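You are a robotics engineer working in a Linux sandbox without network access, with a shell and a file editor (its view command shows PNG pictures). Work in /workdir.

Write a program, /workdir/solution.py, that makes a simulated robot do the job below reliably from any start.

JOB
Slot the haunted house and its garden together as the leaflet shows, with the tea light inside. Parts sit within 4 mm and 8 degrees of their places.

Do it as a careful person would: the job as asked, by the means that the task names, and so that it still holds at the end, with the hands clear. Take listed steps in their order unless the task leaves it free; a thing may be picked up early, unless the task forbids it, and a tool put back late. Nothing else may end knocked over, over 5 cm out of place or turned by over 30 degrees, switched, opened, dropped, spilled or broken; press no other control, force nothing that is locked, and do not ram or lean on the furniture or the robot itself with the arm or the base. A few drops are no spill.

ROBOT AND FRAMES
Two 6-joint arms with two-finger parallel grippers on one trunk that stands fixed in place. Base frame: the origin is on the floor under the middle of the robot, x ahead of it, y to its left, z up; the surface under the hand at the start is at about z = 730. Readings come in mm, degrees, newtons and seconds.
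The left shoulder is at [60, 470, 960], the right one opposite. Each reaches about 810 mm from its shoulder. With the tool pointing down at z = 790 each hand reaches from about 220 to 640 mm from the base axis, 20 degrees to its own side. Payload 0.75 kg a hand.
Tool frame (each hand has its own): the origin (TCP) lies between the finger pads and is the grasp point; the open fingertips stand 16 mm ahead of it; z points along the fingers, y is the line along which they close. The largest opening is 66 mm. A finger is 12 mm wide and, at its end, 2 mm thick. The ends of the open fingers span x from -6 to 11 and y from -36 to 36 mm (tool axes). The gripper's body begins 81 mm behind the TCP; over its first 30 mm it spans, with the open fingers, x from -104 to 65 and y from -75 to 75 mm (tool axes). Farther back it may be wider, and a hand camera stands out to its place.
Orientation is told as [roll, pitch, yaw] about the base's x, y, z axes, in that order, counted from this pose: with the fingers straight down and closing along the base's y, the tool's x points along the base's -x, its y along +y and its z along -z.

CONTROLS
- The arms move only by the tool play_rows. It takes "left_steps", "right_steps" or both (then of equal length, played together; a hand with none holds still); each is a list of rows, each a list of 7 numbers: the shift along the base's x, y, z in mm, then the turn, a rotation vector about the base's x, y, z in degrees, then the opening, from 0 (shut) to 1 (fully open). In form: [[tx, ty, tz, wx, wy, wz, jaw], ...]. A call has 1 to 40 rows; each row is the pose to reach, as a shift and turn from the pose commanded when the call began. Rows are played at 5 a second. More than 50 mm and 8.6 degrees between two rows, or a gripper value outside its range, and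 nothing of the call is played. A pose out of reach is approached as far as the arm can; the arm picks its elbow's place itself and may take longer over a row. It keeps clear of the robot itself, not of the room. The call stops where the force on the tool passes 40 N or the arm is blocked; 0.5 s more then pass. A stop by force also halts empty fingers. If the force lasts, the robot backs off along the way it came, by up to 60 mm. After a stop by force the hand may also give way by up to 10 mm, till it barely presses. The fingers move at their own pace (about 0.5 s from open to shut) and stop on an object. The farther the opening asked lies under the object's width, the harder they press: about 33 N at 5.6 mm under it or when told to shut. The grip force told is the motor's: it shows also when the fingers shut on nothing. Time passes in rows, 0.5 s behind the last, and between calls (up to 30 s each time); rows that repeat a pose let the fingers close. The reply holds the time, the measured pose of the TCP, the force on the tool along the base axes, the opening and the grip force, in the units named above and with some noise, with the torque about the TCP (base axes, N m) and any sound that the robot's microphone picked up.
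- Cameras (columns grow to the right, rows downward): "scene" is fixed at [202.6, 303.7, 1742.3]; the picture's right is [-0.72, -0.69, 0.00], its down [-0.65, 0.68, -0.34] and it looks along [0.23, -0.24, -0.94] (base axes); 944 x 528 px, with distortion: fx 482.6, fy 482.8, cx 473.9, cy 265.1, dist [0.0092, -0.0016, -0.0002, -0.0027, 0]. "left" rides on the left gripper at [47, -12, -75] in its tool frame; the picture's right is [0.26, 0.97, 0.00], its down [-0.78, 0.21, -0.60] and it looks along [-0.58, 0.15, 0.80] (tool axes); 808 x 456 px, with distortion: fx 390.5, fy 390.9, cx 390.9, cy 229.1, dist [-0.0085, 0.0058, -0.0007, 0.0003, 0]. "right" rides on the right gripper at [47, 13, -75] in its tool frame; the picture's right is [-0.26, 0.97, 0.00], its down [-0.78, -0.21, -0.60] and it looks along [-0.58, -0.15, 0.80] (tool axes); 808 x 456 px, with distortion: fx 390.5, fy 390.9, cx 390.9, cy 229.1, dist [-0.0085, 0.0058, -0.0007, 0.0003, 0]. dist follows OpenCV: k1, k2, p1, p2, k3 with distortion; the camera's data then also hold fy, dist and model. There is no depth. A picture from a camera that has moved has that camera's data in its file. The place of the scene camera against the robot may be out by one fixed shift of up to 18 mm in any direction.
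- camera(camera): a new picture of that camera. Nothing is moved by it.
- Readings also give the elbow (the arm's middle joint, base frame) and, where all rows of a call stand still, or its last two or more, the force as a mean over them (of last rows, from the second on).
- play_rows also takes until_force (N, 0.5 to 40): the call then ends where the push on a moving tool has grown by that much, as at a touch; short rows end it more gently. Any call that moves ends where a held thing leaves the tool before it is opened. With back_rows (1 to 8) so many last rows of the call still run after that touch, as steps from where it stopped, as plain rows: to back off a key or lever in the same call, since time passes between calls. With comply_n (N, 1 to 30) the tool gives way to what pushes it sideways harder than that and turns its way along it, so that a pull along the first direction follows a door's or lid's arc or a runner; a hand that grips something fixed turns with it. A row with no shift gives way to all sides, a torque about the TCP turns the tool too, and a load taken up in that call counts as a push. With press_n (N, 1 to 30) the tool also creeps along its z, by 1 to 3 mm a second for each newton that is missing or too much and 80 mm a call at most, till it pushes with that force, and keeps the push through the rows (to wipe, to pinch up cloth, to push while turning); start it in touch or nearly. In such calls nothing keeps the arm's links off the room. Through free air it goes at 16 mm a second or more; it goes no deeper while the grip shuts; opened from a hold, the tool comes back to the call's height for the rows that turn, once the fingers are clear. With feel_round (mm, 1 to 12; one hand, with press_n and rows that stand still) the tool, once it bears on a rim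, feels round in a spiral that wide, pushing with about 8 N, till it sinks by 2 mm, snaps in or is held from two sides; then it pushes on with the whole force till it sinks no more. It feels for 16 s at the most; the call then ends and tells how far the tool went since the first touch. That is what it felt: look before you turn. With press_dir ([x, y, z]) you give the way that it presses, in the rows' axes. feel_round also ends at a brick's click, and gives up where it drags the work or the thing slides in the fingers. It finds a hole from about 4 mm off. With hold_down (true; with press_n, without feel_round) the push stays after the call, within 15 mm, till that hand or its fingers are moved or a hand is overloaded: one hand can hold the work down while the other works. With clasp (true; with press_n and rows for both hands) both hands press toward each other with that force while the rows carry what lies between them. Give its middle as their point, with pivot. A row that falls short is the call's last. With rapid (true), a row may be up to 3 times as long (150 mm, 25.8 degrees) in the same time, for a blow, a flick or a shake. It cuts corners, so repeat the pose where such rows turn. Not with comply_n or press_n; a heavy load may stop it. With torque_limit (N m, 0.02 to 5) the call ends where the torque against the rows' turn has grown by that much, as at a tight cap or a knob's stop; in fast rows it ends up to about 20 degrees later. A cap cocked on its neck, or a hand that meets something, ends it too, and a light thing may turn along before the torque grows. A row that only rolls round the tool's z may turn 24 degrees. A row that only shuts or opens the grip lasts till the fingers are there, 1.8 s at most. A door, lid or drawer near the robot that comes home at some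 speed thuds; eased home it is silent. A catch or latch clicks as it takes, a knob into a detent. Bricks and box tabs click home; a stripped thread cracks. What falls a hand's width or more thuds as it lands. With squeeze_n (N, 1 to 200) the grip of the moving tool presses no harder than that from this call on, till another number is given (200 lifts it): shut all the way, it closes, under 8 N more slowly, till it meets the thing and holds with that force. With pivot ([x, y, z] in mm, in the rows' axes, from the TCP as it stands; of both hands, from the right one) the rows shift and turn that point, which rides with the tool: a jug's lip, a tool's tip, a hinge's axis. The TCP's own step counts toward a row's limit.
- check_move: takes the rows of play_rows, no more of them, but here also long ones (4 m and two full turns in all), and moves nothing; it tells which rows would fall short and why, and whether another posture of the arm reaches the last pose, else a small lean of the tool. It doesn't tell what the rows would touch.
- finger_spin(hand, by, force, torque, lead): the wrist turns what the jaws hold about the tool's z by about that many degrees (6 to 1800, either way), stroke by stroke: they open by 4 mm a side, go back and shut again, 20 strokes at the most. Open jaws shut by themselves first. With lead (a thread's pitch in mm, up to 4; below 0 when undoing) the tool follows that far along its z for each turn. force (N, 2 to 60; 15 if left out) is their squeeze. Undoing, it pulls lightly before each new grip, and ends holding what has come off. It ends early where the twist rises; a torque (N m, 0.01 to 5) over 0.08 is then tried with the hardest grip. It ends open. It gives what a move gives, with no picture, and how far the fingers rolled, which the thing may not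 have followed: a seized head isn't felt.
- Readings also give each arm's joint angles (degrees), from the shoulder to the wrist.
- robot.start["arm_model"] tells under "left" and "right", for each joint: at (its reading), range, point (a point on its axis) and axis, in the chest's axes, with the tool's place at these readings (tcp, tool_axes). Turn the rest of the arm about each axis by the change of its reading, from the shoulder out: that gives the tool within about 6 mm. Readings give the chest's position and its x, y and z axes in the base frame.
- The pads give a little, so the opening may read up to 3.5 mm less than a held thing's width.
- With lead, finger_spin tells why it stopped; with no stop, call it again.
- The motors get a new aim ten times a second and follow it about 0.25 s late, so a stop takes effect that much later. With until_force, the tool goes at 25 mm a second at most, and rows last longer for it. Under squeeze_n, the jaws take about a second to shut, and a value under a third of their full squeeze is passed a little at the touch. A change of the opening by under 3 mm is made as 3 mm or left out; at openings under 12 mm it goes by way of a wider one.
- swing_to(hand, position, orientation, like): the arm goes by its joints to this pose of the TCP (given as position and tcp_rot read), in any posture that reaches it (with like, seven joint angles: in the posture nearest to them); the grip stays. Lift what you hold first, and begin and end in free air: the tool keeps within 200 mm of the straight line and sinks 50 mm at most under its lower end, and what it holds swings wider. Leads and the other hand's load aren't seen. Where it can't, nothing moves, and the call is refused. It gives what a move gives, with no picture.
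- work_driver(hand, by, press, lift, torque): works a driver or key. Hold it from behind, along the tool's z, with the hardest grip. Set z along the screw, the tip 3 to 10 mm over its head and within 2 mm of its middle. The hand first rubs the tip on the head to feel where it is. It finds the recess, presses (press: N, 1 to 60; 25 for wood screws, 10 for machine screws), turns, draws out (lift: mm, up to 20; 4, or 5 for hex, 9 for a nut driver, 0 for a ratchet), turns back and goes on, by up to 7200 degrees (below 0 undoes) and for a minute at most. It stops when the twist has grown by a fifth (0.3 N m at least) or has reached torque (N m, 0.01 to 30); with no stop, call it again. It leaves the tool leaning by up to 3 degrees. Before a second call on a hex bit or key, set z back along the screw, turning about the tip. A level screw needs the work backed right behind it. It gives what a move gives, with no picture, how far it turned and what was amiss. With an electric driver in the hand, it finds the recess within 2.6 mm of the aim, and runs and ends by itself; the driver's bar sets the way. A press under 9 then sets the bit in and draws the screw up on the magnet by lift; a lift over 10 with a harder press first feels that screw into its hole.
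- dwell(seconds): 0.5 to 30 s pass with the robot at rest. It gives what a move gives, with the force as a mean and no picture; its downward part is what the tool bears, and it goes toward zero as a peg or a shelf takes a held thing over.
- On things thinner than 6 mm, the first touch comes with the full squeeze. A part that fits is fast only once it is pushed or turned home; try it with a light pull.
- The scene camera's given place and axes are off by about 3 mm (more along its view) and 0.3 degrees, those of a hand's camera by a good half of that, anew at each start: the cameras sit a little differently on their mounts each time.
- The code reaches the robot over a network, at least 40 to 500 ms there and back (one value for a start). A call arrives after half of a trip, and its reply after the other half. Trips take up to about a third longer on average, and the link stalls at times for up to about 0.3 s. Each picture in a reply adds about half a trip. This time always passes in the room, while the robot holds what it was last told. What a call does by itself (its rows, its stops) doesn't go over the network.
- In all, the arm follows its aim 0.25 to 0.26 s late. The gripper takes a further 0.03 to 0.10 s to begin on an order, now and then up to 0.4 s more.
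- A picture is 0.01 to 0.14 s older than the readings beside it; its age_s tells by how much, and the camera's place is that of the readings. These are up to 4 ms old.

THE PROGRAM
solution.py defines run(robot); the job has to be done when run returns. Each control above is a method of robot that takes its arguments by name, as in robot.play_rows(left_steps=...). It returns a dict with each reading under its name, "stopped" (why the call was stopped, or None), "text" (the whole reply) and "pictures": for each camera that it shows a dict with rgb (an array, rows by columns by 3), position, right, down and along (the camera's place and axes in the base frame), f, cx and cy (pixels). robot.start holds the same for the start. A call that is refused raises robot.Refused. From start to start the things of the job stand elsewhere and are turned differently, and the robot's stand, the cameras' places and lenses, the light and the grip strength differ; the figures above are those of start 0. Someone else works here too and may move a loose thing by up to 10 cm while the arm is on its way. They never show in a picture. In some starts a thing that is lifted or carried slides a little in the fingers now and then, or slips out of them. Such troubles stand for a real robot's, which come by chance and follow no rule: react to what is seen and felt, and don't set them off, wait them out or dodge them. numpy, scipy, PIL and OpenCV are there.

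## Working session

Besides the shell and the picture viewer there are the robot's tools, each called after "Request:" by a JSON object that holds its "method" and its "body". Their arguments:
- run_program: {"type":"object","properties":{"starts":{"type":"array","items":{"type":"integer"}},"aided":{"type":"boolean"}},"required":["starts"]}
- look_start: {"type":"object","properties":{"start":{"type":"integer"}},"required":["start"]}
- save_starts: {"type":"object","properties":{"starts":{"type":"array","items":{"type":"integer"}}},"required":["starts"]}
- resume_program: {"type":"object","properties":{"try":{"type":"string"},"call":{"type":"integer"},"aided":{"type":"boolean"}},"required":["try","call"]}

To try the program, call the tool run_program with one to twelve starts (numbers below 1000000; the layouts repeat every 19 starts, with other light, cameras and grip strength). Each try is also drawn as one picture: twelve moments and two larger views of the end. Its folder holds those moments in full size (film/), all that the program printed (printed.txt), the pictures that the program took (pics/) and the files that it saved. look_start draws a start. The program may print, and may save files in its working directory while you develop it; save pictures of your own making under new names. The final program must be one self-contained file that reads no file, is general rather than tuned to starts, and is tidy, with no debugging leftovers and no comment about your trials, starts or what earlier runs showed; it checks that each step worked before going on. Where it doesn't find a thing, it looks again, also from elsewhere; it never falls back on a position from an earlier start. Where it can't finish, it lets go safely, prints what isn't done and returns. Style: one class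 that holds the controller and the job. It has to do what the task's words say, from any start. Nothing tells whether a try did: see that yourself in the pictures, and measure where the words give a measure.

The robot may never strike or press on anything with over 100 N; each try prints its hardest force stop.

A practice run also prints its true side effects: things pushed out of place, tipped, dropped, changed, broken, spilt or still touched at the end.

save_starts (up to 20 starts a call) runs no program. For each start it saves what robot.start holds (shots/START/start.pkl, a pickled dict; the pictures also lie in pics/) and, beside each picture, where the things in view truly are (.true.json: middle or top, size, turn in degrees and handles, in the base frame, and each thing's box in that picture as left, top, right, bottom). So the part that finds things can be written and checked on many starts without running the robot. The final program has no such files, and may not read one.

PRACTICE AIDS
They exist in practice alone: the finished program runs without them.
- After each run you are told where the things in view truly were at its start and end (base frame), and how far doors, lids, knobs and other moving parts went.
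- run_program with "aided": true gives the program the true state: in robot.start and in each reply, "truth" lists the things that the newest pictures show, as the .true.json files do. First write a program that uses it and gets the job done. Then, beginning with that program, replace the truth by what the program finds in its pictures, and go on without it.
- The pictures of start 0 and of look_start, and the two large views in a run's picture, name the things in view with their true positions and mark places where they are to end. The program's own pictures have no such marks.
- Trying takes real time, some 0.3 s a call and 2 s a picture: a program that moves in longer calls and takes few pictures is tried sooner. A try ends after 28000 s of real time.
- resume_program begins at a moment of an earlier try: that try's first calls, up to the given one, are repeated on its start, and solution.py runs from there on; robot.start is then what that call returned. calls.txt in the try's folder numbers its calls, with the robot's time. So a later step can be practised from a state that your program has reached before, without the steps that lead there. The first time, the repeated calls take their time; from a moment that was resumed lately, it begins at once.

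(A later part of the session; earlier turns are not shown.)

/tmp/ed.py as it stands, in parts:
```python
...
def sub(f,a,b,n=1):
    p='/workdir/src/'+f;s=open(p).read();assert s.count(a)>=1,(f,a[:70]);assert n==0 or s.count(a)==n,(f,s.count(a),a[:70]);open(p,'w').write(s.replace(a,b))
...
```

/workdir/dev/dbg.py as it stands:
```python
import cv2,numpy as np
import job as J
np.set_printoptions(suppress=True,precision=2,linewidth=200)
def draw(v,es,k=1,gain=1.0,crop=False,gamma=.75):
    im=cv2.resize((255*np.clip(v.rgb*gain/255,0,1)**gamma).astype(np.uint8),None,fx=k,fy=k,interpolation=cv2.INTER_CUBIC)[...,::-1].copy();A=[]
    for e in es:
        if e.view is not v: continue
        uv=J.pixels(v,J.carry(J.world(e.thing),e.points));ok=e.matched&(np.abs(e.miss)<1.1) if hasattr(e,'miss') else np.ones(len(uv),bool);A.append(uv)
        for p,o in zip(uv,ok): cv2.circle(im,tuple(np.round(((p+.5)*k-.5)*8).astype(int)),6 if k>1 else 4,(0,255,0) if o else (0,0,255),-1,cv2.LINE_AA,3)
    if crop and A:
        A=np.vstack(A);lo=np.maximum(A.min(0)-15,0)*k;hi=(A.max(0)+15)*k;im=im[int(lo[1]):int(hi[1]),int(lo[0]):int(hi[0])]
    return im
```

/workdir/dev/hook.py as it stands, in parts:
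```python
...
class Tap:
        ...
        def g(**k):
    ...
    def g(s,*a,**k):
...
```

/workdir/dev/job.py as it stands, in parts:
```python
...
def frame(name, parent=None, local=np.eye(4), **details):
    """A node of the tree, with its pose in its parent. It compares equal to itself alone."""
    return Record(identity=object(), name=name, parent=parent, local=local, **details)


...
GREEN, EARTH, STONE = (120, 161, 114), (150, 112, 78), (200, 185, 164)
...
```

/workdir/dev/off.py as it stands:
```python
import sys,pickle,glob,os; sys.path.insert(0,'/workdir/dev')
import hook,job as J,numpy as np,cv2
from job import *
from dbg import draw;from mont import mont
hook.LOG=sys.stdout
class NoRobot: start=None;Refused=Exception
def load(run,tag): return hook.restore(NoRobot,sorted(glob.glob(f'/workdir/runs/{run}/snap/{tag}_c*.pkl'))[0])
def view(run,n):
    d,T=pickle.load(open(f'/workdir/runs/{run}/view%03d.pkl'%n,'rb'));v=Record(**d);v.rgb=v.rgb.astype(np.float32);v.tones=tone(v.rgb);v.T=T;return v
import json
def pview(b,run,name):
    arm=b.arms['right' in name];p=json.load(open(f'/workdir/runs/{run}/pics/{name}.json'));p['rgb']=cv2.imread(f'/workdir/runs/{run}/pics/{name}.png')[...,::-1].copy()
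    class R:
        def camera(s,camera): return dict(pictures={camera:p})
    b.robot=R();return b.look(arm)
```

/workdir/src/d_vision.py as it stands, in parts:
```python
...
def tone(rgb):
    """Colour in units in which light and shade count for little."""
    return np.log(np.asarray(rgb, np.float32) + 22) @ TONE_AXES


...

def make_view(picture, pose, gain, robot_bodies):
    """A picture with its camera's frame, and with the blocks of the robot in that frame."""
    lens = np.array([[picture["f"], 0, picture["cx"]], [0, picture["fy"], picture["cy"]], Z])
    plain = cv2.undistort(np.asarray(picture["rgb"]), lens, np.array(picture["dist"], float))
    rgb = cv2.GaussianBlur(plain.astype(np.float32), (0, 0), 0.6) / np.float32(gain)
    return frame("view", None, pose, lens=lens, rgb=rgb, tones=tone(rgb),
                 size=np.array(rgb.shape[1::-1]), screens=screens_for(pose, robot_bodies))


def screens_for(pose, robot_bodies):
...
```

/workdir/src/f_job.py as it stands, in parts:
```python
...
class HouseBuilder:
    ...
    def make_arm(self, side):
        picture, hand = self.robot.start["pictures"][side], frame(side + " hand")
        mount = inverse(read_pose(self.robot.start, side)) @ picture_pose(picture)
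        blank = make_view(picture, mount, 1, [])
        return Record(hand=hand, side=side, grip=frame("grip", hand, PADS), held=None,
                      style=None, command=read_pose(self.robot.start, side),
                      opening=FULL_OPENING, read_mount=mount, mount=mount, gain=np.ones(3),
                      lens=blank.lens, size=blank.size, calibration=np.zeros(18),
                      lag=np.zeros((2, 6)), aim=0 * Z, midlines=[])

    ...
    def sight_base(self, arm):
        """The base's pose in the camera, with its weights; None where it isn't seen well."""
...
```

View /workdir/pics/g.png

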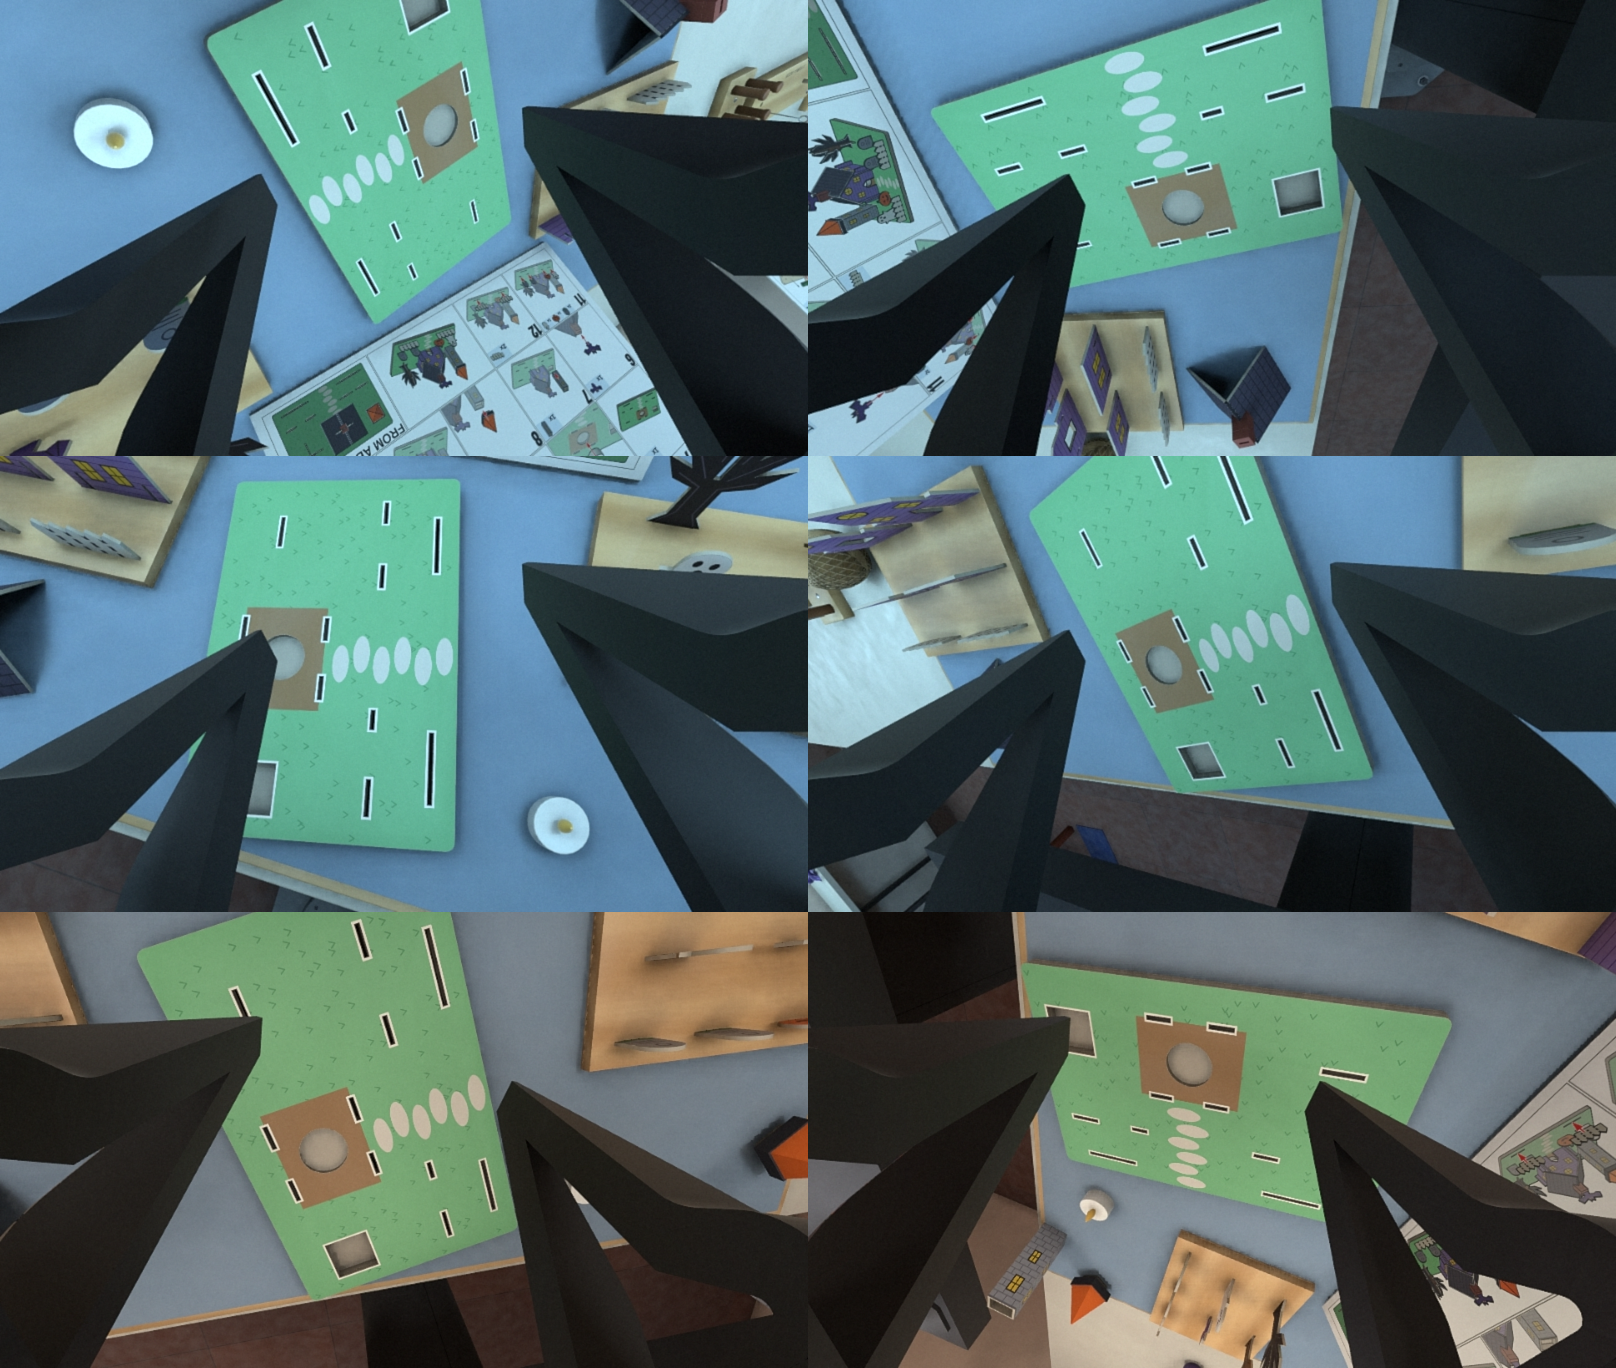

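```bash
cd /workdir; grep -n "GREEN" src/*.py | head; cat > /tmp/g.py <<'E'
import sys; sys.path.insert(0,'/workdir/dev')
from off import *
import glob
for d in sorted(glob.glob('/workdir/runs/03[2345]_*')):
    run=os.path.basename(d)
    out=[]
    for side in ('left','right'):
        fs=sorted(glob.glob(f'{d}/pics/*_{side}.png'))[2:6]
        gs=[]
        for f in fs:
            rgb=cv2.imread(f)[::4,::4,::-1].reshape(-1,3).astype(float)
            lawn=rgb[(rgb[:,1]>1.15*rgb[:,(0,2)].max(1))&(rgb[:,1]>60)]
            if len(lawn)>0.05*len(rgb): gs.append(np.median(lawn,0)/GREEN)
        out.append(np.round(np.median(gs,0),2) if gs else None)
    try:
        b=load(run,'t01'); g=[np.round(a.gain,2) for a in b.arms]
    except Exception as e: g=None
    print(run,*out,g and g[0],g and g[1])
E
python3 /tmp/g.py
```

```text
src/c_shapes.py:4:GREEN, EARTH, STONE = (120, 161, 114), (150, 112, 78), (200, 185, 164)
src/c_shapes.py:226:    prints = [(rectangle(-15, 38, 42, 34), EARTH, GREEN), (oval(-15, 38, 18.8, 18.8), ANY, EARTH),
src/c_shapes.py:227:              (rectangle(-116, 50, 20.25, 20.25), RIM, GREEN),
src/c_shapes.py:231:                   (rectangle(u, v, half + 1.7, 3.55), RIM, GREEN)]
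src/c_shapes.py:232:    prints += [(oval(-19 + 8 * (k % 2), -10 - 16 * k, 15, 6.5), STONE, GREEN) for k in range(6)]
src/c_shapes.py:233:    return slab(150, 100, GREEN, ANY, [(level(p, 0), a, b) for p, a, b in prints])
src/e_space.py:230:                         key=key_colour(GREEN, 0, 70, 0.25)),
src/f_job.py:399:        return Record(arm=arm, read=arm.read, seen=seen, gain=arm.gain * colour / GREEN,
032_start100 [1.   1.02 0.94] [1.1  1.07 1.01] [1.01 1.03 0.95] [1.07 1.06 0.98]
032_start101 [0.93 0.97 0.96] [0.95 0.99 1.  ] [0.91 0.98 0.95] [0.97 1.   0.99]
032_start102 [1.   0.98 0.95] [0.98 1.02 1.01] [1.02 0.99 0.95] [0.99 1.04 1.03]
032_start103 [0.96 0.94 0.89] [1.04 1.06 1.05] [0.97 0.95 0.9 ] [1.03 1.07 1.06]
032_start104 [0.85 0.88 0.86] [0.94 0.92 0.89] [0.86 0.89 0.86] [0.96 0.93 0.9 ]
032_start105 [0.96 0.98 0.98] [0.98 1.   1.  ] [0.95 0.98 0.97] [0.98 1.02 1.02]
032_start106 [0.95 0.95 0.9 ] [1.07 1.08 1.07] [0.95 0.95 0.91] [1.1  1.1  1.09]
032_start107 [0.95 0.95 0.9 ] [1.03 1.03 0.99] [0.97 0.96 0.91] [1.04 1.05 1.  ]
032_start96 [0.96 0.99 1.  ] [1.02 1.04 1.03] [0.98 1.01 1.01] [1.03 1.03 1.02]
032_start97 [1.01 1.05 1.07] [1.09 1.12 1.13] [1.02 1.07 1.06] [1.11 1.15 1.14]
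032_start98 [0.87 0.92 0.9 ] [0.95 0.97 0.95] [0.89 0.93 0.92] [0.97 1.   0.96]
032_start99 [0.91 0.95 0.91] [0.95 0.99 0.96] [0.97 0.99 0.95] [0.94 0.99 0.95]
033_start108 [1.01 0.97 0.92] [0.96 0.96 0.93] [1.02 0.99 0.93] [0.96 0.98 0.93]
033_start109 [1.12 1.11 1.1 ] [0.95 0.99 0.99] [1.15 1.13 1.11] [0.91 0.96 0.95]
033_start110 [0.98 1.   0.97] [0.96 0.95 0.93] [1.   1.01 0.97] [0.98 0.98 0.95]
033_start111 [1.09 1.11 1.07] [0.97 1.01 1.  ] [1.11 1.11 1.08] [1.02 1.06 1.04]
033_start112 [0.92 0.94 0.89] [0.9  0.92 0.89] [0.94 0.95 0.9 ] [0.96 0.98 0.95]
033_start113 [0.96 0.98 0.86] None None None
033_start114 [0.89 0.93 0.91] [1.03 1.07 1.05] [0.89 0.92 0.91] [1.04 1.07 1.04]
033_start115 [0.9  0.96 1.01] [1.09 1.11 1.13] [0.92 0.98 1.04] [1.07 1.1  1.11]
033_start116 [0.96 0.98 0.97] [1.13 1.15 1.17] [1.01 1.04 1.03] [1.11 1.11 1.13]
033_start118 [0.91 0.94 0.93] [1.07 1.03 0.99] [0.94 0.97 0.95] [1.09 1.04 0.99]
033_start119 [1.03 1.05 1.03] [0.94 0.92 0.86] [1.07 1.09 1.06] [0.96 0.91 0.86]
033_start120 [1.05 1.07 1.05] [1.02 0.98 0.91] [1.05 1.08 1.05] [1.06 1.   0.94]
034_start121 [1.21 1.22 1.21] [1.02 1.   0.97] [1.22 1.22 1.21] [1.01 0.99 0.97]
034_start122 [0.97 1.   1.  ] [0.93 0.96 0.95] [1.   1.02 1.02] [0.92 0.95 0.94]
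034_start123 [0.95 0.99 1.  ] [1.01 1.04 1.03] [0.99 1.01 1.  ] [1.03 1.04 1.04]
034_start124 [1.01 1.05 1.03] [0.95 0.97 0.94] [1.01 1.04 1.01] [0.96 0.97 0.94]
034_start125 [0.88 0.91 0.89] [1.   1.02 1.  ] [0.89 0.93 0.91] [1.02 1.05 1.03]
034_start126 [1.27 1.3  1.29] [0.97 1.   1.  ] [1.28 1.32 1.3 ] [0.99 1.04 1.02]
034_start127 [0.95 0.96 0.94] [1.05 1.07 1.04] [0.95 0.96 0.94] [1.02 1.03 1.  ]
034_start128 [1.02 1.04 1.04] [1.07 1.04 0.99] [1.08 1.08 1.07] [1.11 1.07 1.02]
034_start129 [0.99 0.99 0.96] [0.89 0.9  0.88] [1.01 1.01 0.98] [0.87 0.88 0.86]
034_start130 [1.05 1.05 0.99] [0.98 1.04 1.04] [1.04 1.03 0.97] [1.   1.06 1.05]
034_start131 [0.99 1.02 0.98] [0.96 0.95 0.89] [0.96 1.   0.95] [0.97 0.97 0.91]
034_start132 [0.9  0.92 0.91] [0.98 1.02 1.01] [0.89 0.92 0.9 ] [0.98 1.02 1.01]
035_start133 [1.05 1.08 1.07] [0.84 1.16 1.38] None None
035_start135 [1.08 1.13 1.16] [0.98 1.01 0.99] [1.1  1.15 1.18] [1.   1.03 1.01]
035_start139 [1.08 1.1  1.07] [1.   1.04 1.04] [1.12 1.15 1.11] [1.02 1.05 1.05]
035_start140 [0.95 0.96 0.94] [1.13 1.14 1.14] [0.97 0.96 0.94] [1.18 1.19 1.18]
035_start141 [0.94 0.97 0.94] [1.08 1.06 1.01] [0.93 0.95 0.93] [1.03 1.01 0.96]
035_start142 [0.95 1.02 1.07] [0.91 0.93 0.92] [0.96 1.06 1.09] [0.92 0.94 0.92]
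035_start144 [1.22 1.24 1.18] [0.91 1.01 1.02] [1.22 1.25 1.18] [0.92 1.02 1.03]
035_start146 [1.16 1.17 1.12] [0.91 0.93 0.89] [1.15 1.16 1.11] [0.97 1.   0.95]
035_start148 [0.99 1.06 1.07] [1.   1.06 1.05] [0.99 1.05 1.06] [1.   1.06 1.05]
035_start149 [0.96 0.99 0.96] [0.92 0.93 0.9 ] [0.98 1.   0.97] [0.95 0.96 0.93]
035_start150 [1.03 1.04 1.01] [0.99 0.96 0.91] [1.05 1.04 1.01] [1.   0.97 0.91]
035_start151 [0.95 1.   1.  ] [0.95 1.   1.01] [0.95 1.01 1.  ] [0.98 1.02 1.03]
```

```bash
cd /workdir; cp -r src src_035; cat > /tmp/e.py <<'E'
import sys; sys.path.insert(0,'/workdir/dev')
from ed import *
sub('d_vision.py','''def make_view(picture, pose, gain, robot_bodies):
    """A picture with its camera's frame, and with the blocks of the robot in that frame."""
''','''def guess_gain(rgb):
    """A picture's colour cast, if its greenest pixels show the lawn."""
    rgb = rgb[rgb[..., 1] >= np.median(rgb[..., 1])] + 1
    green = rgb[:, 1] ** 2 / (rgb[:, 0] * rgb[:, 2])
    return np.median(rgb[green >= np.percentile(green, 90)], axis=0) / GREEN


def make_view(picture, pose, gain, robot_bodies):
    """A picture with its camera's frame, and with the blocks of the robot in that frame."""
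''')
sub('d_vision.py','''    rgb = cv2.GaussianBlur(plain.astype(np.float32), (0, 0), 0.6) / np.float32(gain)
    return frame("view", None, pose, lens=lens, rgb=rgb, tones=tone(rgb),
''','''    rgb = cv2.GaussianBlur(plain.astype(np.float32), (0, 0), 0.6)
    gain = guess_gain(cv2.blur(rgb, (5, 5))) if gain is None else gain
    rgb /= np.float32(gain)
    return frame("view", None, pose, lens=lens, rgb=rgb, tones=tone(rgb), gain=gain,
''')
sub('f_job.py','gain=np.ones(3),','gain=None,')
sub('f_job.py','gain=arm.gain * colour / GREEN','gain=view.gain * colour / GREEN')
E
python3 /tmp/e.py; python3 dev/build.py; cat > /tmp/h.py <<'E'
import sys; sys.path.insert(0,'/workdir/dev')
from off import *
run='035_start133'
b=load(run,'r00')
arm=b.arms[1]
for n in ['030','033','036','038','044','046','050','052','055']:
    arm.gain=None
    v=pview(b,run,n+'_right')
    s=b.sight_base(arm)
    print(n,v.gain.round(2),s and s.gain.round(2))
import glob
for d in sorted(glob.glob('/workdir/runs/035_*')):
    run=os.path.basename(d)
    try: b=load(run,'t01')
    except Exception: continue
    for k,side in enumerate(('left','right')):
        fs=sorted(glob.glob(f'{d}/pics/*_{side}.png'))[1:5]
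        g=[guess_gain(cv2.blur(cv2.imread(f)[...,::-1].astype(np.float32),(5,5)))/b.arms[k].gain for f in fs]
        print(run,side,*np.round(g,2))
E
python3 /tmp/h.py 2>&1 | grep -v "^ *M\|^M" | cut -c1-200
```

```text
     0 c114  R base [45] 0.97 [455.   44.6 743.6  -3.1  -1.3  13.7]
     0 c114  M15 ok [45] 1207/0.97 | base 1207/0.97 [ 0.  0. -0. -0.  0. -0.]
030 [0.87 1.22 1.43] [0.86 1.21 1.42]
     0 c114  R base [47] 0.97 [471.8  40.7 751.2  -3.2  -2.7  11.5]
     0 c114  M16 ok [47] 1236/0.97 | base 1236/0.97 [-0.  0. -0.  0. -0. -0.]
033 [0.84 1.19 1.4 ] [0.85 1.17 1.37]
     0 c114  R base [49] 0.97 [458.9  62.  760.5  -1.   -2.7  14.2]
     0 c114  M17 ok [49] 1112/0.97 | base 1112/0.97 [-0.  0.  0.  0. -0. -0.]
036 [0.87 1.23 1.44] [0.86 1.22 1.43]
     0 c114  R base [51] 0.98 [460.4  42.4 741.5  -3.2  -1.6  12.8]
     0 c114  M18 ok [51] 1296/0.98 | base 1296/0.98 [-0.  0.  0. -0. -0.  0.]
038 [0.75 1.05 1.22] [0.81 1.09 1.29]
     0 c114  R base [53] 0.96 [459.5  41.7 741.7  -3.4  -1.2  12.4]
     0 c114  M19 ok [53] 1062/0.96 | base 1062/0.96 [-0.  0. -0. -0. -0.  0.]
044 [0.79 1.09 1.27] [0.83 1.11 1.31]
     0 c114  R base [55] 0.96 [455.   48.9 746.7  -2.5  -1.5  13.9]
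     0 c114  M20 ok [55] 1111/0.96 | base 1111/0.96 [-0. -0.  0. -0. -0. -0.]
046 [0.79 1.13 1.32] [0.8  1.11 1.3 ]
     0 c114  R base [57] 0.96 [467.   47.7 756.8  -2.4  -2.7  12.4]
     0 c114  M21 ok [57] 1163/0.97 | base 1163/0.97 [ 0.  0. -0. -0. -0. -0.]
050 [0.81 1.15 1.34] [0.81 1.15 1.34]
052 [0.83 1.17 1.37] None
     0 c114  R base [61] 0.97 [465.2  44.2 748.6  -3.   -2.4  12.8]
     0 c114  M22 ok [61] 1168/0.97 | base 1168/0.97 [-0.  0. -0. -0. -0.  0.]
055 [0.88 1.23 1.45] [0.87 1.21 1.42]
035_start135 left [0.99 1.   0.99] [1.01 1.03 1.02] [1.   1.01 1.  ] [0.99 1.01 0.99]
035_start135 right [0.98 0.99 0.98] [0.99 1.   1.  ] [0.93 0.95 0.95] [0.97 0.98 0.97]
035_start139 left [1.05 1.05 1.06] [0.94 0.95 0.95] [1.03 1.04 1.05] [1.09 1.1  1.11]
035_start139 right [1.04 1.06 1.06] [0.97 0.99 0.99] [0.96 0.99 0.98] [0.95 0.96 0.96]
035_start140 left [1.01 1.04 1.03] [0.95 0.98 0.97] [0.97 1.   0.99] [1.04 1.05 1.05]
035_start140 right [1.06 1.09 1.08] [0.94 0.95 0.95] [1.05 1.06 1.06] [0.89 0.9  0.9 ]
035_start141 left [1.07 1.08 1.08] [1.02 1.03 1.03] [0.94 0.94 0.93] [1.05 1.07 1.07]
035_start141 right [1.09 1.09 1.1 ] [1.07 1.08 1.08] [1.11 1.13 1.13] [1.   1.02 1.02]
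035_start142 left [1.09 1.09 1.09] [0.93 0.93 0.93] [1.05 1.05 1.05] [1.   1.01 1.02]
035_start142 right [1.09 1.11 1.11] [0.98 1.01 1.  ] [0.95 0.96 0.95] [0.99 1.01 1.01]
035_start144 left [0.9 0.9 0.9] [0.96 0.97 0.97] [1.08 1.09 1.1 ] [1.04 1.05 1.05]
035_start144 right [1.03 1.05 1.04] [0.95 0.97 0.96] [1.01 1.03 1.03] [0.84 0.84 0.83]
035_start146 left [0.99 1.   1.  ] [0.97 0.99 0.98] [1.08 1.09 1.09] [1.02 1.03 1.02]
035_start146 right [1.01 1.03 1.02] [0.98 1.   1.  ] [0.97 0.97 0.97] [0.89 0.89 0.88]
035_start148 left [1.05 1.07 1.06] [1.   1.02 1.02] [1.03 1.06 1.04] [0.98 1.   0.99]
035_start148 right [1.06 1.06 1.06] [1.02 1.03 1.03] [0.85 0.86 0.85] [0.99 1.   1.  ]
035_start149 left [1.03 1.05 1.04] [0.99 1.02 1.01] [0.96 0.99 0.98] [0.95 0.97 0.96]
035_start149 right [0.99 1.01 1.  ] [0.98 1.01 1.  ] [0.98 0.99 0.98] [0.97 0.98 0.98]
035_start150 left [1.   1.03 1.02] [1.   1.04 1.03] [0.96 0.99 0.98] [1.04 1.07 1.06]
035_start150 right [1.03 1.05 1.05] [0.96 0.98 0.97] [0.98 1.   1.  ] [0.94 0.96 0.96]
035_start151 left [0.96 0.95 0.96] [0.98 0.99 0.98] [1.03 1.04 1.04] [1.01 1.02 1.01]
035_start151 right [1.06 1.09 1.09] [0.91 0.93 0.91] [0.99 1.01 1.01] [1.01 1.03 1.04]
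```

```bash
cd /workdir; cat src/h_job.py
```

```text
    # ---- keeping track of things

    def find_drift(self, views, thing):
        """Sees how far the set roof has slid along its ridge, with what is on it, or how far the
        set black tree leans in its slot."""
        if rides_on(thing, self.named("roof")):
            thing = self.named("roof")
        if self.is_set(thing) and thing.name in DRIFTS:
            rest, rated = self.base.local, []
            seat = inverse(rest) @ self.like_turn(thing, self.goal_of(TASK_OF[thing.name]))
            drifts = [moved(count * np.array(DRIFTS[thing.name])) for count in range(-3, 4)]
            for guess in [thing.local, *seat @ drifts]:
                self.base.local, thing.local = rest, guess
                result = self.measure(views, [thing])
                rated.append((agreement(result)[0] if result else 0, self.base.local, thing.local))
            _, self.base.local, thing.local = max(rated, key=by_figure)

    def find_on_support(self, views, thing):
        """Whether a thing that has shifted a little on its support is found by itself."""
        support, rest = thing.parent, thing.local
        if not (support and self.measure(views, [], [support], 24)):
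            return False
        attach(thing, None)
        result = self.measure(views, [thing], search=24, free=[(thing, FALLEN_PLAY)])
        attach(thing, support)
        if not (result and agreement(result)[1] > 0.7):
            thing.local = rest
        return thing.local is not rest

    def inspect(self, thing):
        """Whether a thing is about where it is thought to be; looks twice if need be."""
        arm = self.idle_arm(world(thing)[:3, 3])
        anchors = [thing.parent] if self.is_set(thing) else []
        for _ in range(2):
            self.aim_at(arm, thing, anchors)
            views = [self.look(arm)]
            self.find_drift(views, thing)
            if self.measure(views, [thing], search=24) or self.find_on_support(views, thing):
                return True
        return False

    def is_set(self, thing):
        return thing.parent is not None and root_of(thing) is self.base

    def seek(self, thing, reach):
        """Looks for a thing that stands by itself: round where it was, then farther out."""
        was, kind, rests = thing.local, thing.kind, thing.kind.rests
        centre = np.r_[middle_of(thing)[:2], self.mat]
        for view in itertools.chain(self.views_round(centre), self.survey_views(centre, reach)):
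            searches = [(rests + kind.falls, self.mat - 3)]
            if thing.name not in BOARDS:
                self.measure([view], [], self.slabs())
                nearest = min(self.slabs(), key=lambda board: length(board.local[:3, 3] - centre))
                searches += [(rests + kind.falls, nearest.local[2, 3])]
            if is_card(thing):
                upright = shift(-thing.home[:3, 3]) @ thing.home
                searches += [([(upright, kind.key)], thing.home[2, 3])]
            for search in searches:
                if self.spot(thing, view, *search):
                    attach(thing, self.board_under(thing) if is_card(thing) else None)
                    if self.inspect(thing):
                        return True
                thing.parent, thing.local = None, was
        return False

    def keep_track(self, thing):
        """Makes sure where a thing is. It may have been moved with its board, or by itself."""
        if self.inspect(thing):
            return
        board = root_of(thing)
        if board is not thing and (self.inspect(board) or self.seek(board, 160)):
            if self.inspect(thing):
                return
        loosen(thing)
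        if not self.seek(thing, np.inf):
            raise RuntimeError(f"the {thing.name} is nowhere to be seen")

    def anchor_of(self, part, task):
        """What a part has to be placed against: its guide till it has entered, or its support."""
        guided = task.guide and not self.has_entered(part, task)
        return self.named(task.guide if guided else task.on)

    def square_up(self, arm):
        """Puts the model of a held card flat between the pads, where the card can only be."""
        pose = inverse(PADS) @ self.in_hand(arm)
        tilt = np.degrees(np.cross(pose[:3, 1], np.sign(pose[1, 1]) * Y))
        arm.held.local = moved((0, 0, 0, *tilt)) @ pose
        arm.held.local[1, 3] = 0
        arm.grip.local = PADS @ shift(np.median(arm.midlines or 0) * Y)

    def watch(self, arm, task):
        """Places a held part against its support, with both cameras."""
        part, anchor = arm.held, self.anchor_of(arm.held, task)
        if is_card(part):
            self.square_up(arm)
        for search, strict in ((16, True), (30, True), (16, False)):
            views = [self.look(arm), self.look(arm.other)]
            self.find_drift(views, self.named(task.guide or task.on))
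            if self.measure(views, [part, anchor], [self.named(task.guide or task.on)], search,
                            strict=strict):
                return
            self.aim_at(arm.other, part, [anchor])
        raise RuntimeError(f"the {part.name} isn't seen over the {anchor.name}")

    def find_in_hand(self, arm, then=None):
        """Sees with the other camera how a part lies in the fingers; it may have swivelled."""
        part, pose = arm.held, arm.held.local
        for swivels in ([0], sorted(range(-90, 91, 15), key=abs)):
            self.aim_at(arm.other, part, then=then)
            view = self.look(arm.other)
            for part.local in turn(Y, np.array(swivels)) @ pose:
                if self.measure([view], [part], (), 30, [(part, LOOSE_PLAY), self.freedom(part)]):
                    return
            part.local = pose
        raise RuntimeError(f"the {part.name} isn't seen in the {arm.side} hand")

    def like_turn(self, part, goal):
        """Of a goal's turns in which a part looks alike, the one nearest to the part's."""
        goals = goal @ part.kind.turns
        return goals[length(step_of(inverse(goals) @ world(part))[:, 3:]).argmin()]

    def offset_from(self, part, goal):
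        return step_of(inverse(self.like_turn(part, goal)) @ world(part))

    def has_entered(self, part, task):
        offset = self.offset_from(part, self.goal_of(task))
        room = 5 + offset[2] / 30 * bool(task.guide) + 5 * (task.name == "roof")
        return (offset[2] < task.depth - min(3.5, 0.4 * task.depth) and length(offset[:2]) < room
                and length(offset[3:]) < 15)

    def slide_of(self, task):
        """How far the roof stands from its place along the ridge, where that matters to a task."""
        place = inverse(world(self.base)) @ world(self.named("roof"))
        return task.slides * (place - TASK_OF["roof"].place)[1, 3]

    def sits_in_place(self, part, task):
        """Whether a part is well within its bounds, both on its support and over the base. A card
        counts by its foot, as it is free to lean in its slot."""
        point = 0 * Z if is_card(part) else part.shape.middle
        for goal in (self.goal_of(task), self.ideal_of(task)):
            offset = self.offset_from(part, goal)
            miss = max(length(carry(moved(offset), point) - point), length(offset[:3]))
            spin = offset[3:5] if part.name == "tea light" else offset[3:]
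            if miss > 3.5 or offset[2] > 2.5 or length(spin) > 6:
                return False
        return abs(self.slide_of(task)) < 3

    # ---- taking hold, and letting go

    def way_out(self, arm, hand, obstacles):
        """A pose near a given one that has more room, and a free straight way from it: up or
        back if it can be, else aslant."""
        back, aside = -hand[:3, 2], hand[:3, 0]
        ways = unit([Z, Z + 1.01 * back, back, Z + 0.7 * aside, Z - 0.7 * aside])
        lengths, dislikes = np.arange(6, 80, 6), np.array([0, 0, 0, 3, 3])[:, None]
        poses = (shift(ways[:, None] * lengths[:, None]) @ hand).reshape(-1, 4, 4)
        gaps = gaps_between(gripper(round(arm.width)), poses, obstacles, 14)
        gaps = np.where(joint_room(joints_for(arm.side, poses)) > -4, gaps, -99).reshape(5, -1)
        least = np.minimum.accumulate(gaps, axis=1)
        worth = gaps + 5 * np.sqrt(np.clip(least + 1, 0, 9)) + 3 * np.minimum(1, least)
        return poses[(worth - lengths / 20 - dislikes).argmax()]

    def grip(self, arm, part, style, hold):
        """Closes the fingers on a part, with the hand at a pose in the part's frame."""
        giver = self.holder_of(part)
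        self.set_opening(arm, style.opening)
        obstacles = self.obstacles(None) + (self.bodies(giver) if giver else [])
        above = inverse(world(part)) @ shift(7 * style.pinch * Z) @ world(part) @ hold
        stand_off = inverse(world(part)) @ self.way_out(arm, world(part) @ above, obstacles)
        self.travel(arm, joints_for(arm.side, world(part) @ stand_off))
        free = [(part, GIVEN_PLAY)] if giver else None
        if not self.measure([self.look(arm)], [], [part], 24, free) and not giver:
            raise RuntimeError(f"the {part.name} isn't where it was")
        poses = between(world(part) @ stand_off, world(part) @ above,
                        (0, 0, 0.1, 0.25, 0.4, 0.55, 0.7, 0.8, 0.9, 0.96, 1))
        if style.pinch:
            self.trace(arm, np.vstack([poses, straddling(world(part) @ hold, style)]), True)
            self.glide(arm, shift(-0.7 * Z) @ world(arm.hand), touching=True)
        else:
            self.trace(arm, poses)
        arm.opening, arm.style = 0, style
        self.send(arm, [arm.command], squeeze_n=style.squeeze)
        if not self.holds_on(arm) or arm.width > style.opening - 1.5:
            self.let_go(arm, style.opening)
            raise RuntimeError(f"the {arm.side} hand missed the {part.name}")

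    def holds_on(self, arm):
        return arm.width > max(0.8, arm.style.width - 7)

    def carry_off(self, arm, part, grasp):
        self.tries.clear()
        arm.held, arm.grip.local = part, PADS
        part.parent, part.local = arm.grip, inverse(grasp @ PADS)

    def let_go(self, arm, opening):
        """Eases off, opens the fingers and draws them clear."""
        self.glide(arm, world(arm.hand), touching=True)
        arm.held = None
        self.set_opening(arm, opening)
        obstacles = self.obstacles(None) + self.bodies(arm.other)
        self.glide(arm, self.way_out(arm, world(arm.hand), obstacles), 3)

    def stays_put(self, arm, board):
        """Whether a board is seen to lie level, rather than to hang on the part taken from it."""
        rest = board.local
        seen = self.measure([self.look(arm)], [], [board]) or self.inspect(board)
        change = step_of(inverse(rest) @ board.local)
        if change[2] > 7 or length(change[3:5]) > 2.5:
            board.local, seen = rest, False
        return seen

    def lift(self, arm, board):
        """Lifts a gripped part; a card is rocked as it rises, lest its board come along."""
        part, hand = arm.held, world(arm.hand)
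        rises = np.r_[0, 0, 0, 0, np.linspace(0.3, 13, 22), 17, 22, 27, LIFT]
        beat, size = np.arange(len(rises)) * np.pi / 3, (rises < 11) * is_card(part)
        rocking = turn(Z, 1.2 * size * np.sin(beat)) @ turn(X, size * np.sin(0.6 * beat))
        poses = shift(rises[:, None] * Z) @ world(part) @ rocking @ inverse(self.in_hand(arm))
        self.trace(arm, poses, True)
        if board and not self.stays_put(arm, board):
            self.glide(arm, hand, 2, True)
            attach(part, board)
            self.let_go(arm, arm.style.opening)
            raise RuntimeError(f"the {board.name} came along with the {part.name}")

    def drag(self, board, goal):
        """Slides the base by its rim, or a rack by one of its cards."""
        self.keep_track(board)
        handles = [board] if board is self.base else [t for t in self.things if t.parent is board]
        motion, options = goal @ inverse(board.local), []
        for handle in handles:
            for start in self.starts(handle)[:2]:
                holds = start.twists @ start.style.grasps
                hands = world(handle) @ holds
                costs = (start.costs + awkwardness(start.arm.side, motion @ hands, LIFT)
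                         + (hands[:, 2, 3] - self.mat) / 20
                         + length(hands[:, :2, 3] - board.local[:2, 3]) / 50)
                options.append((costs.min(), start.arm, handle, holds[costs.argmin()]))
        cost, arm, handle, hold = min(options, key=by_figure)
        if not np.isfinite(cost):
            raise RuntimeError(f"no hand can slide the {board.name}")
        self.grip(arm, handle, handle.kind.styles[0], hold)
        aim = world(arm.hand)
        for _ in range(2):
            start, rest = world(arm.hand), goal[:3, 3] - board.local[:3, 3]
            swing = (heading(goal[:2, 0]) - heading(board.local[:2, 0]) + 180) % 360 - 180
            if length(rest[:2]) < 5 and abs(swing) < 3:
                break
            aim = sliding(rest, swing, board.local) @ aim
            self.glide(arm, aim, 2.5, True)
            swung = heading((world(arm.hand) @ inverse(start))[:2, 0])
            board.local = sliding((world(arm.hand) - start)[:3, 3], swung, start) @ board.local
            if not self.measure([self.look(arm)], [], [board], 24):
                break
        self.let_go(arm, arm.style.opening)
        for thing in [board] + self.loose_parts():
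            if gaps_between(board.shape, board.local[None], [thing])[0] < 3:
                self.keep_track(thing)

    def hand_over(self, giver, posture, take):
        taker, part = giver.other, giver.held
        self.travel(giver, posture)
        self.find_in_hand(giver, joints_for(taker.side, world(part) @ take @ BACKED_OFF))
        self.grip(taker, part, part.kind.styles[0], take)
        self.carry_off(taker, part, take)
        self.let_go(giver, giver.style.opening)

    # ---- setting a part

    def carry_through(self, arm, goal, poses):
        """Takes a held part through poses over a goal; tells where from there its foot ends."""
        self.trace(arm, goal @ poses @ inverse(self.in_hand(arm)), True)
        foot = arm.held.shape.cloud[:, 2].min() * Z
        return carry(inverse(goal) @ world(arm.held), foot) - foot

    def nest(self, arm, rim, attempt):
        """Works the held block's foot into its hole, by the handiest corner or by the next one.
        Tells whether it has sunk."""
        part, obstacles = arm.held, self.obstacles(arm.held) + self.bodies(arm.other)

        def cost(corner):
            poses = rim @ nesting(part.kind.toe, corner)[(6, 19), :]
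            hands = poses @ inverse(self.in_hand(arm))
            gap = min(gaps_between(gripper(round(arm.width)), hands, obstacles, 10).min(),
                      7 + gaps_between(part.shape, poses[:1], obstacles, 10)[0])
            return strain(joints_for(arm.side, hands)).sum() + 12 / max(0.1, gap)

        rated = sorted((cost(corner), corner) for corner in itertools.product((-1, 1), repeat=2))
< truncated lines 289-295 >
...long them if it doesn't sink.
        Each landing corrects the arm's aim for the next. Tells whether it has sunk."""
        beat, descent = np.arange(1, 17), shift(np.outer(np.arange(9, -5, -1), Z))
        sway = shift(np.outer(2.5 * np.sin(beat * np.pi / 4), X) - np.outer(4 + beat / 5, Z))
        for count in range(1, pecks + 1):
            aim = shift(arm.aim)
            lead = between(inverse(rim) @ world(arm.held), aim @ shift(10 * Z), np.arange(1, 7) / 6)
            landing = self.carry_through(arm, rim, np.vstack([lead, aim @ descent]))
            if landing[2] < -2.2 or self.carry_through(arm, rim, aim @ sway)[2] < -2.2:
                return True
            wanted = self.random.normal(0, min(1, (count + attempt) / 4), 3)
            arm.aim = np.clip(arm.aim + 0.7 * (wanted - landing) * (1, 1, 0), -5, 5)
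        return False

    def route(self, part, task, rises):
        """The poses of a part at some heights on its way in, in the frame of its goal. It follows
        the lean of its guide."""
        goal, lean = self.like_turn(part, self.goal_of(task)), np.zeros(6)
        if task.guide:
            mouth = self.like_turn(part, world(self.named(task.guide)) @ turn(Z, 90))
            lean = np.clip(step_of(inverse(goal) @ mouth), -GUIDE_PLAY, GUIDE_PLAY)
        hug = world(self.base)[:3, :3] @ task.hug @ goal[:3, :3]
        return (between(np.eye(4), moved(lean), np.clip(rises / 40, 0, 1))
                @ shift(np.outer(rises, Z) + np.outer(np.clip((50 - rises) / 20, 0, 1), hug)))

    def wiggle(self, arm, goal, task, radius):
        """Eases a stuck part off, and presses it on again while it circles."""
        rise, ease = (inverse(goal) @ world(arm.held))[2, 3], min(3, task.depth / 4)
        stages = [(0, 0), (-ease, 0), (-ease, radius / 2), (4, radius), (4, radius), (4, 0)]
        sinks, sways = staged(stages, (0, 3, 6, 16, 31, 36)).T
        circling = turn(Z, 30 * np.arange(len(sways)))[:, :3, 0] * sways[:, None]
        self.carry_through(arm, goal, shift(circling) @ self.route(arm.held, task, rise - sinks))

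    def work_down(self, arm, goal, task):
        """Lowers the held part in short stretches for as long as it sinks. On the long way down a
        guide, each stretch corrects the arm's aim for the next."""
        rise = end = (inverse(goal) @ world(arm.held))[2, 3]
        while -2 < end > rise - 7:
            end = max(rise - 11, -3)
            poses = self.route(arm.held, task, np.linspace(rise - 1, end, 11))
            miss = self.carry_through(arm, goal, shift(arm.aim) @ poses) - poses[-1, :3, 3]
            rise = poses[-1, 2, 3] + miss[2]
            if task.guide:
                arm.aim = np.clip(arm.aim - 0.35 * miss * (1, 1, 0), -2, 2)
        arm.aim = 0 * Z

    def true_up(self, arm, task):
        """Slides the roof along its ridge, by itself or by the part in its chimney."""
        aim, ridge = shift(0.5 * Z) @ world(arm.hand), world(self.base)[:3, 1]
        end = world(arm.held)[:3, 3] @ ridge - self.slide_of(task)
        for _ in range(5):
            miss = world(arm.held)[:3, 3] @ ridge - end
            if abs(miss) < 0.5:
                return
            aim = shift(-miss * ridge) @ aim
            self.glide(arm, aim, 1, True)

    def press_on(self, arm, task, twist, attempt):
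        """Takes a held part as far into its place as it will go."""
        part = arm.held
        goal = self.like_turn(part, self.goal_of(task) @ (twist if part.kind.toe else np.eye(4)))
        if self.has_entered(part, task):
            if attempt:
                self.wiggle(arm, goal, task, min(1.5 + attempt, 4.5) * (0.6 if task.slides else 1))
        elif part.kind.toe:
            rim = self.goal_of(task) @ twist @ shift(task.depth * Z)
            if not (self.peck(arm, rim, attempt, 2 if task.slides else 5) if is_card(part)
                    else self.nest(arm, rim, attempt)):
                return
        else:
            rises = np.r_[np.arange(self.offset_from(part, goal)[2] - task.depth, 0, 6), 8, 8, 6, 4]
            self.carry_through(arm, goal, self.route(part, task, task.depth + rises))
        self.work_down(arm, goal, task)

    def seat(self, arm, task):
        """Brings a held part over its place and works it home, while the other hand watches."""
        part, home, grasp, arm.aim = arm.held, False, inverse(self.in_hand(arm)), 0 * Z
        twist = self.holds(part, self.goal_of(task), self.as_held(arm), task)[arm.side].twists[0]
        if not self.has_entered(part, task):
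            hover = shift((task.depth + HOVER) * Z) @ self.goal_of(task) @ twist
            self.travel(arm, joints_for(arm.side, hover @ grasp))
        self.aim_at(arm.other, part, [self.anchor_of(part, task)])
        self.watch(arm, task)
        for attempt in range(7):
            before = self.offset_from(part, self.goal_of(task))[2]
            if home:
                self.true_up(arm, task)
            else:
                self.press_on(arm, task, twist, attempt)
            self.glide(arm, world(arm.hand), touching=True)
            self.watch(arm, task)
            rise = self.offset_from(part, self.goal_of(task))[2]
            bound = 4 if home else 2.2 + attempt / 6 if abs(rise - before) < 0.8 else 1.2
            home = self.has_entered(part, task) and rise < bound
            if home and abs(self.slide_of(task)) < (1.6 if attempt < 3 else 2.5):
                arm.midlines += [arm.grip.local[1, 3]] * is_card(part)
                return
            swivel = length(step_of(grasp @ self.in_hand(arm))[3:])
            if swivel > 20 and not self.has_entered(part, task):
                break
        raise RuntimeError(f"the {part.name} doesn't go home")

    def stand_down(self, arm, task):
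        """Stands a held solid on a level top, to wait there."""
        part, spot = arm.held, self.goal_of(task)
        spot = spot @ self.holds(part, spot, self.as_held(arm), task)[arm.side].twists[0]
        self.travel(arm, joints_for(arm.side, shift(HOVER * Z) @ spot @ inverse(self.in_hand(arm))))
        self.find_in_hand(arm)
        self.carry_through(arm, spot, shift(np.outer(np.linspace(HOVER, -5, 12), Z)))
        self.release(arm, None)

    def release(self, arm, support):
        """Lets a part go on a support, which rights itself if the hand had pushed it askew."""
        part = arm.held
        attach(part, support)
        part.play = SLOTTED_PLAY if support else LOOSE_PLAY
        openings = (arm.style.opening, (arm.style.opening + arm.style.snug) // 2)
        roomy = [opening for opening in openings
                 if crowding(world(arm.hand)[None], LIFT, opening, self.obstacles(part))[0] < 1.5]
        self.let_go(arm, max(roomy + [arm.style.snug]))
        if support and self.is_set(support):
            support.local = at(*support.local[:3, 3], heading(support.local[:2, 0]))
        if not self.measure([self.look(arm.other)], [part]):
            self.keep_track(part)

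    def make_room(self, part, task, cost):
        """Slides a rack if that makes a part in it or behind it much easier to fetch."""
        rack = min(self.racks(), key=lambda rack: length((world(part) - rack.local)[:3, 3]))
        if (min(start.costs.min() for start in self.starts(part)) > 5 + 5 * lies_flat(part)
                and any(thing.parent is rack and not lies_flat(thing) for thing in self.things)):
            pose = self.best_rack_pose(rack, part, task, cost)
            if pose is not None:
                self.drag(rack, pose)
                return True
        return False

    def advance(self, part, task):
        """Does the next thing that brings a part nearer to its place."""
        plan, holder = self.plan(part, task), self.holder_of(part)
        if not holder and self.make_room(part, task, plan.cost):
            return
        if not np.isfinite(plan.cost):
            if not holder:
                self.place_base()
            raise RuntimeError(f"no grasp takes the {part.name} to its place")
        arm, style = plan.start.arm, plan.start.style
        if not holder:
            board, grasp = part.parent, style.grasps[plan.index]
            self.grip(arm, part, style, plan.start.twists[plan.index] @ grasp)
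            self.carry_off(arm, part, grasp)
            if not (plan.way == "straight" and self.has_entered(part, task)):
                self.lift(arm, None if style.pinch else board)
        self.tries[plan.way] += 1
        if plan.way == "handover":
            self.hand_over(arm, plan.posture, plan.take)
        elif plan.task.depth:
            self.seat(arm, plan.task)
            self.release(arm, self.named(plan.task.on))
        else:
            self.stand_down(arm, plan.task)

    def recover(self, task):
        """After a mishap: draws the hands clear, and sees what they still hold."""
        for arm in self.arms:
            part = arm.held
            if part and not self.holds_on(arm):
                loosen(part)
                low = carry(part.local, part.shape.cloud)[:, 2].min()
                arm.held, part.local = None, shift((self.mat + 2 - low) * Z) @ part.local
            if not arm.held:
                self.let_go(arm, max(arm.opening, min(FULL_OPENING, round(arm.width) + 16)))
        for arm in filter(lambda arm: arm.held, self.arms):
            low = carry(world(arm.held), arm.held.shape.cloud)[:, 2].min()
            rise = np.clip(self.goal_of(task)[2, 3] + task.depth + LIFT - low, 1, task.depth + LIFT)
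            self.glide(arm, shift(rise * Z) @ world(arm.hand), 3, True)
            self.take_command(arm)
            self.find_in_hand(arm)
            self.keep_track(self.named(task.guide or task.on))

    def persist(self, action, task):
        """Repeats an action till it tells that it is done, and recovers from mishaps on the way.
        It gives up if the part that the task builds on has left its place."""
        shaken, earlier = False, TASK_OF.get(task.guide or task.on)
        for _ in range(12):
            try:
                if shaken:
                    self.recover(task)
                shaken = False
                if earlier and not self.has_entered(self.named(earlier.name), earlier):
                    break
                if action():
                    return
            except Exception as mishap:
                print(f"At the {task.name}: {mishap}.")
                shaken = True
        raise RuntimeError(f"the {task.name} doesn't get to its place")

    def set_part(self, task):
        """Does one step. Of two like parts it takes the outer one, unless one is there already."""
        free = [thing for thing in self.things
                if thing.name == task.name and thing not in self.set_parts.values()]
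        part = max(free, key=lambda thing: (self.has_entered(thing, task), abs(world(thing)[1, 3])))

        def is_home():
            return not self.holder_of(part) and self.sits_in_place(part, task)

        def go_on():
            if not self.holder_of(part):
                self.keep_track(part)
            if not is_home():
                self.advance(part, task)
            return is_home()

        self.persist(go_on, task)
        attach(part, self.named(task.on))
        self.set_parts[task.number] = part

    def place_base(self):
        """Slides the base to where the arms reach its slots well, and again if it fell short."""
        for _ in range(3):
            pose = self.best_base_pose()
            if pose is None:
                break
            self.drag(self.base, pose)
        return True

    def check_work(self):
        """Looks the set parts over from both sides, and strikes off those that have shifted. The
        walls can't have while the roof is on them."""
        views = []
        for arm in self.arms:
            self.aim_at(arm, self.base)
            views.append(self.look(arm))
            self.park(arm)
        self.find_drift(views, self.named("roof"))
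        for task in (task for task in LEAFLET[:0:-1] if task.number in self.set_parts):
            part = self.set_parts[task.number]
            seen = (self.measure(views, [part], search=0) and self.sits_in_place(part, task)
                    or self.inspect(part))
            if not (seen and self.sits_in_place(part, task)):
                del self.set_parts[task.number]
            if seen and task.name == "roof" and self.has_entered(part, task):
                break
        return True

    def get_ready(self):
        if not self.things:
            for arm in self.arms:
                self.take_command(arm)
            self.find_base()
        if self.mat is None:
            self.calibrate()
        self.survey()
        return True

    def assemble(self):
        """Goes through the leaflet's open steps and checks the work, in up to three rounds."""
        for _ in range(3):
            try:
                for task in self.open_tasks():
                    if len(self.set_parts) == 1:
                        self.persist(self.place_base, task)
                    self.set_part(task)
            except RuntimeError as mishap:
                print(f"Looking the work over: {mishap}.")
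                for arm in filter(lambda arm: arm.held, self.arms):
                    self.put_down(arm)
            self.persist(self.check_work, LEAFLET[-1])
            if not self.open_tasks():
                return

    def put_down(self, arm):
        """Lays a held part on the mat, where there is room."""
        part, hand = arm.held, world(arm.hand)
        low = min(carry(world(part), part.shape.cloud)[:, 2].min(), hand[2, 3] - FINGERTIP)
        steps = grid(range(280, 520, 20), range(-400, 401, 20), [self.mat + LIFT])
        steps -= (*hand[:2, 3], low)
        spots = shift(steps - LIFT * Z) @ world(part)
        room = gaps_between(part.shape, spots, self.others(part), 100)
        joints = joints_for(arm.side, shift(steps[np.argsort(length(steps) / 20 - room)]) @ hand)
        joints = joints[joint_room(joints) > 0]
        self.travel(arm, *joints[self.clearance(arm, joints, self.obstacles(part)) > LIFT - 8][:5])
        self.glide(arm, shift((1 - LIFT) * Z) @ world(arm.hand), 3, True)
        loosen(part)
        self.let_go(arm, arm.style.opening)

    def run(self):
        try:
            self.persist(self.get_ready, LEAFLET[0])
            self.assemble()
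        except RuntimeError as mishap:
            print(f"Stopping: {mishap}.")
        for arm in self.arms:
            try:
                if arm.held:
                    self.put_down(arm)
                self.park(arm)
            except Exception as mishap:
                print(f"The {arm.side} hand isn't clear: {mishap}.")
        undone = ", ".join(task.name for task in self.open_tasks())
        print(f"Not done: {undone}." if undone else "All parts are in their places.")


def run(robot):
    HouseBuilder(robot).run()
```

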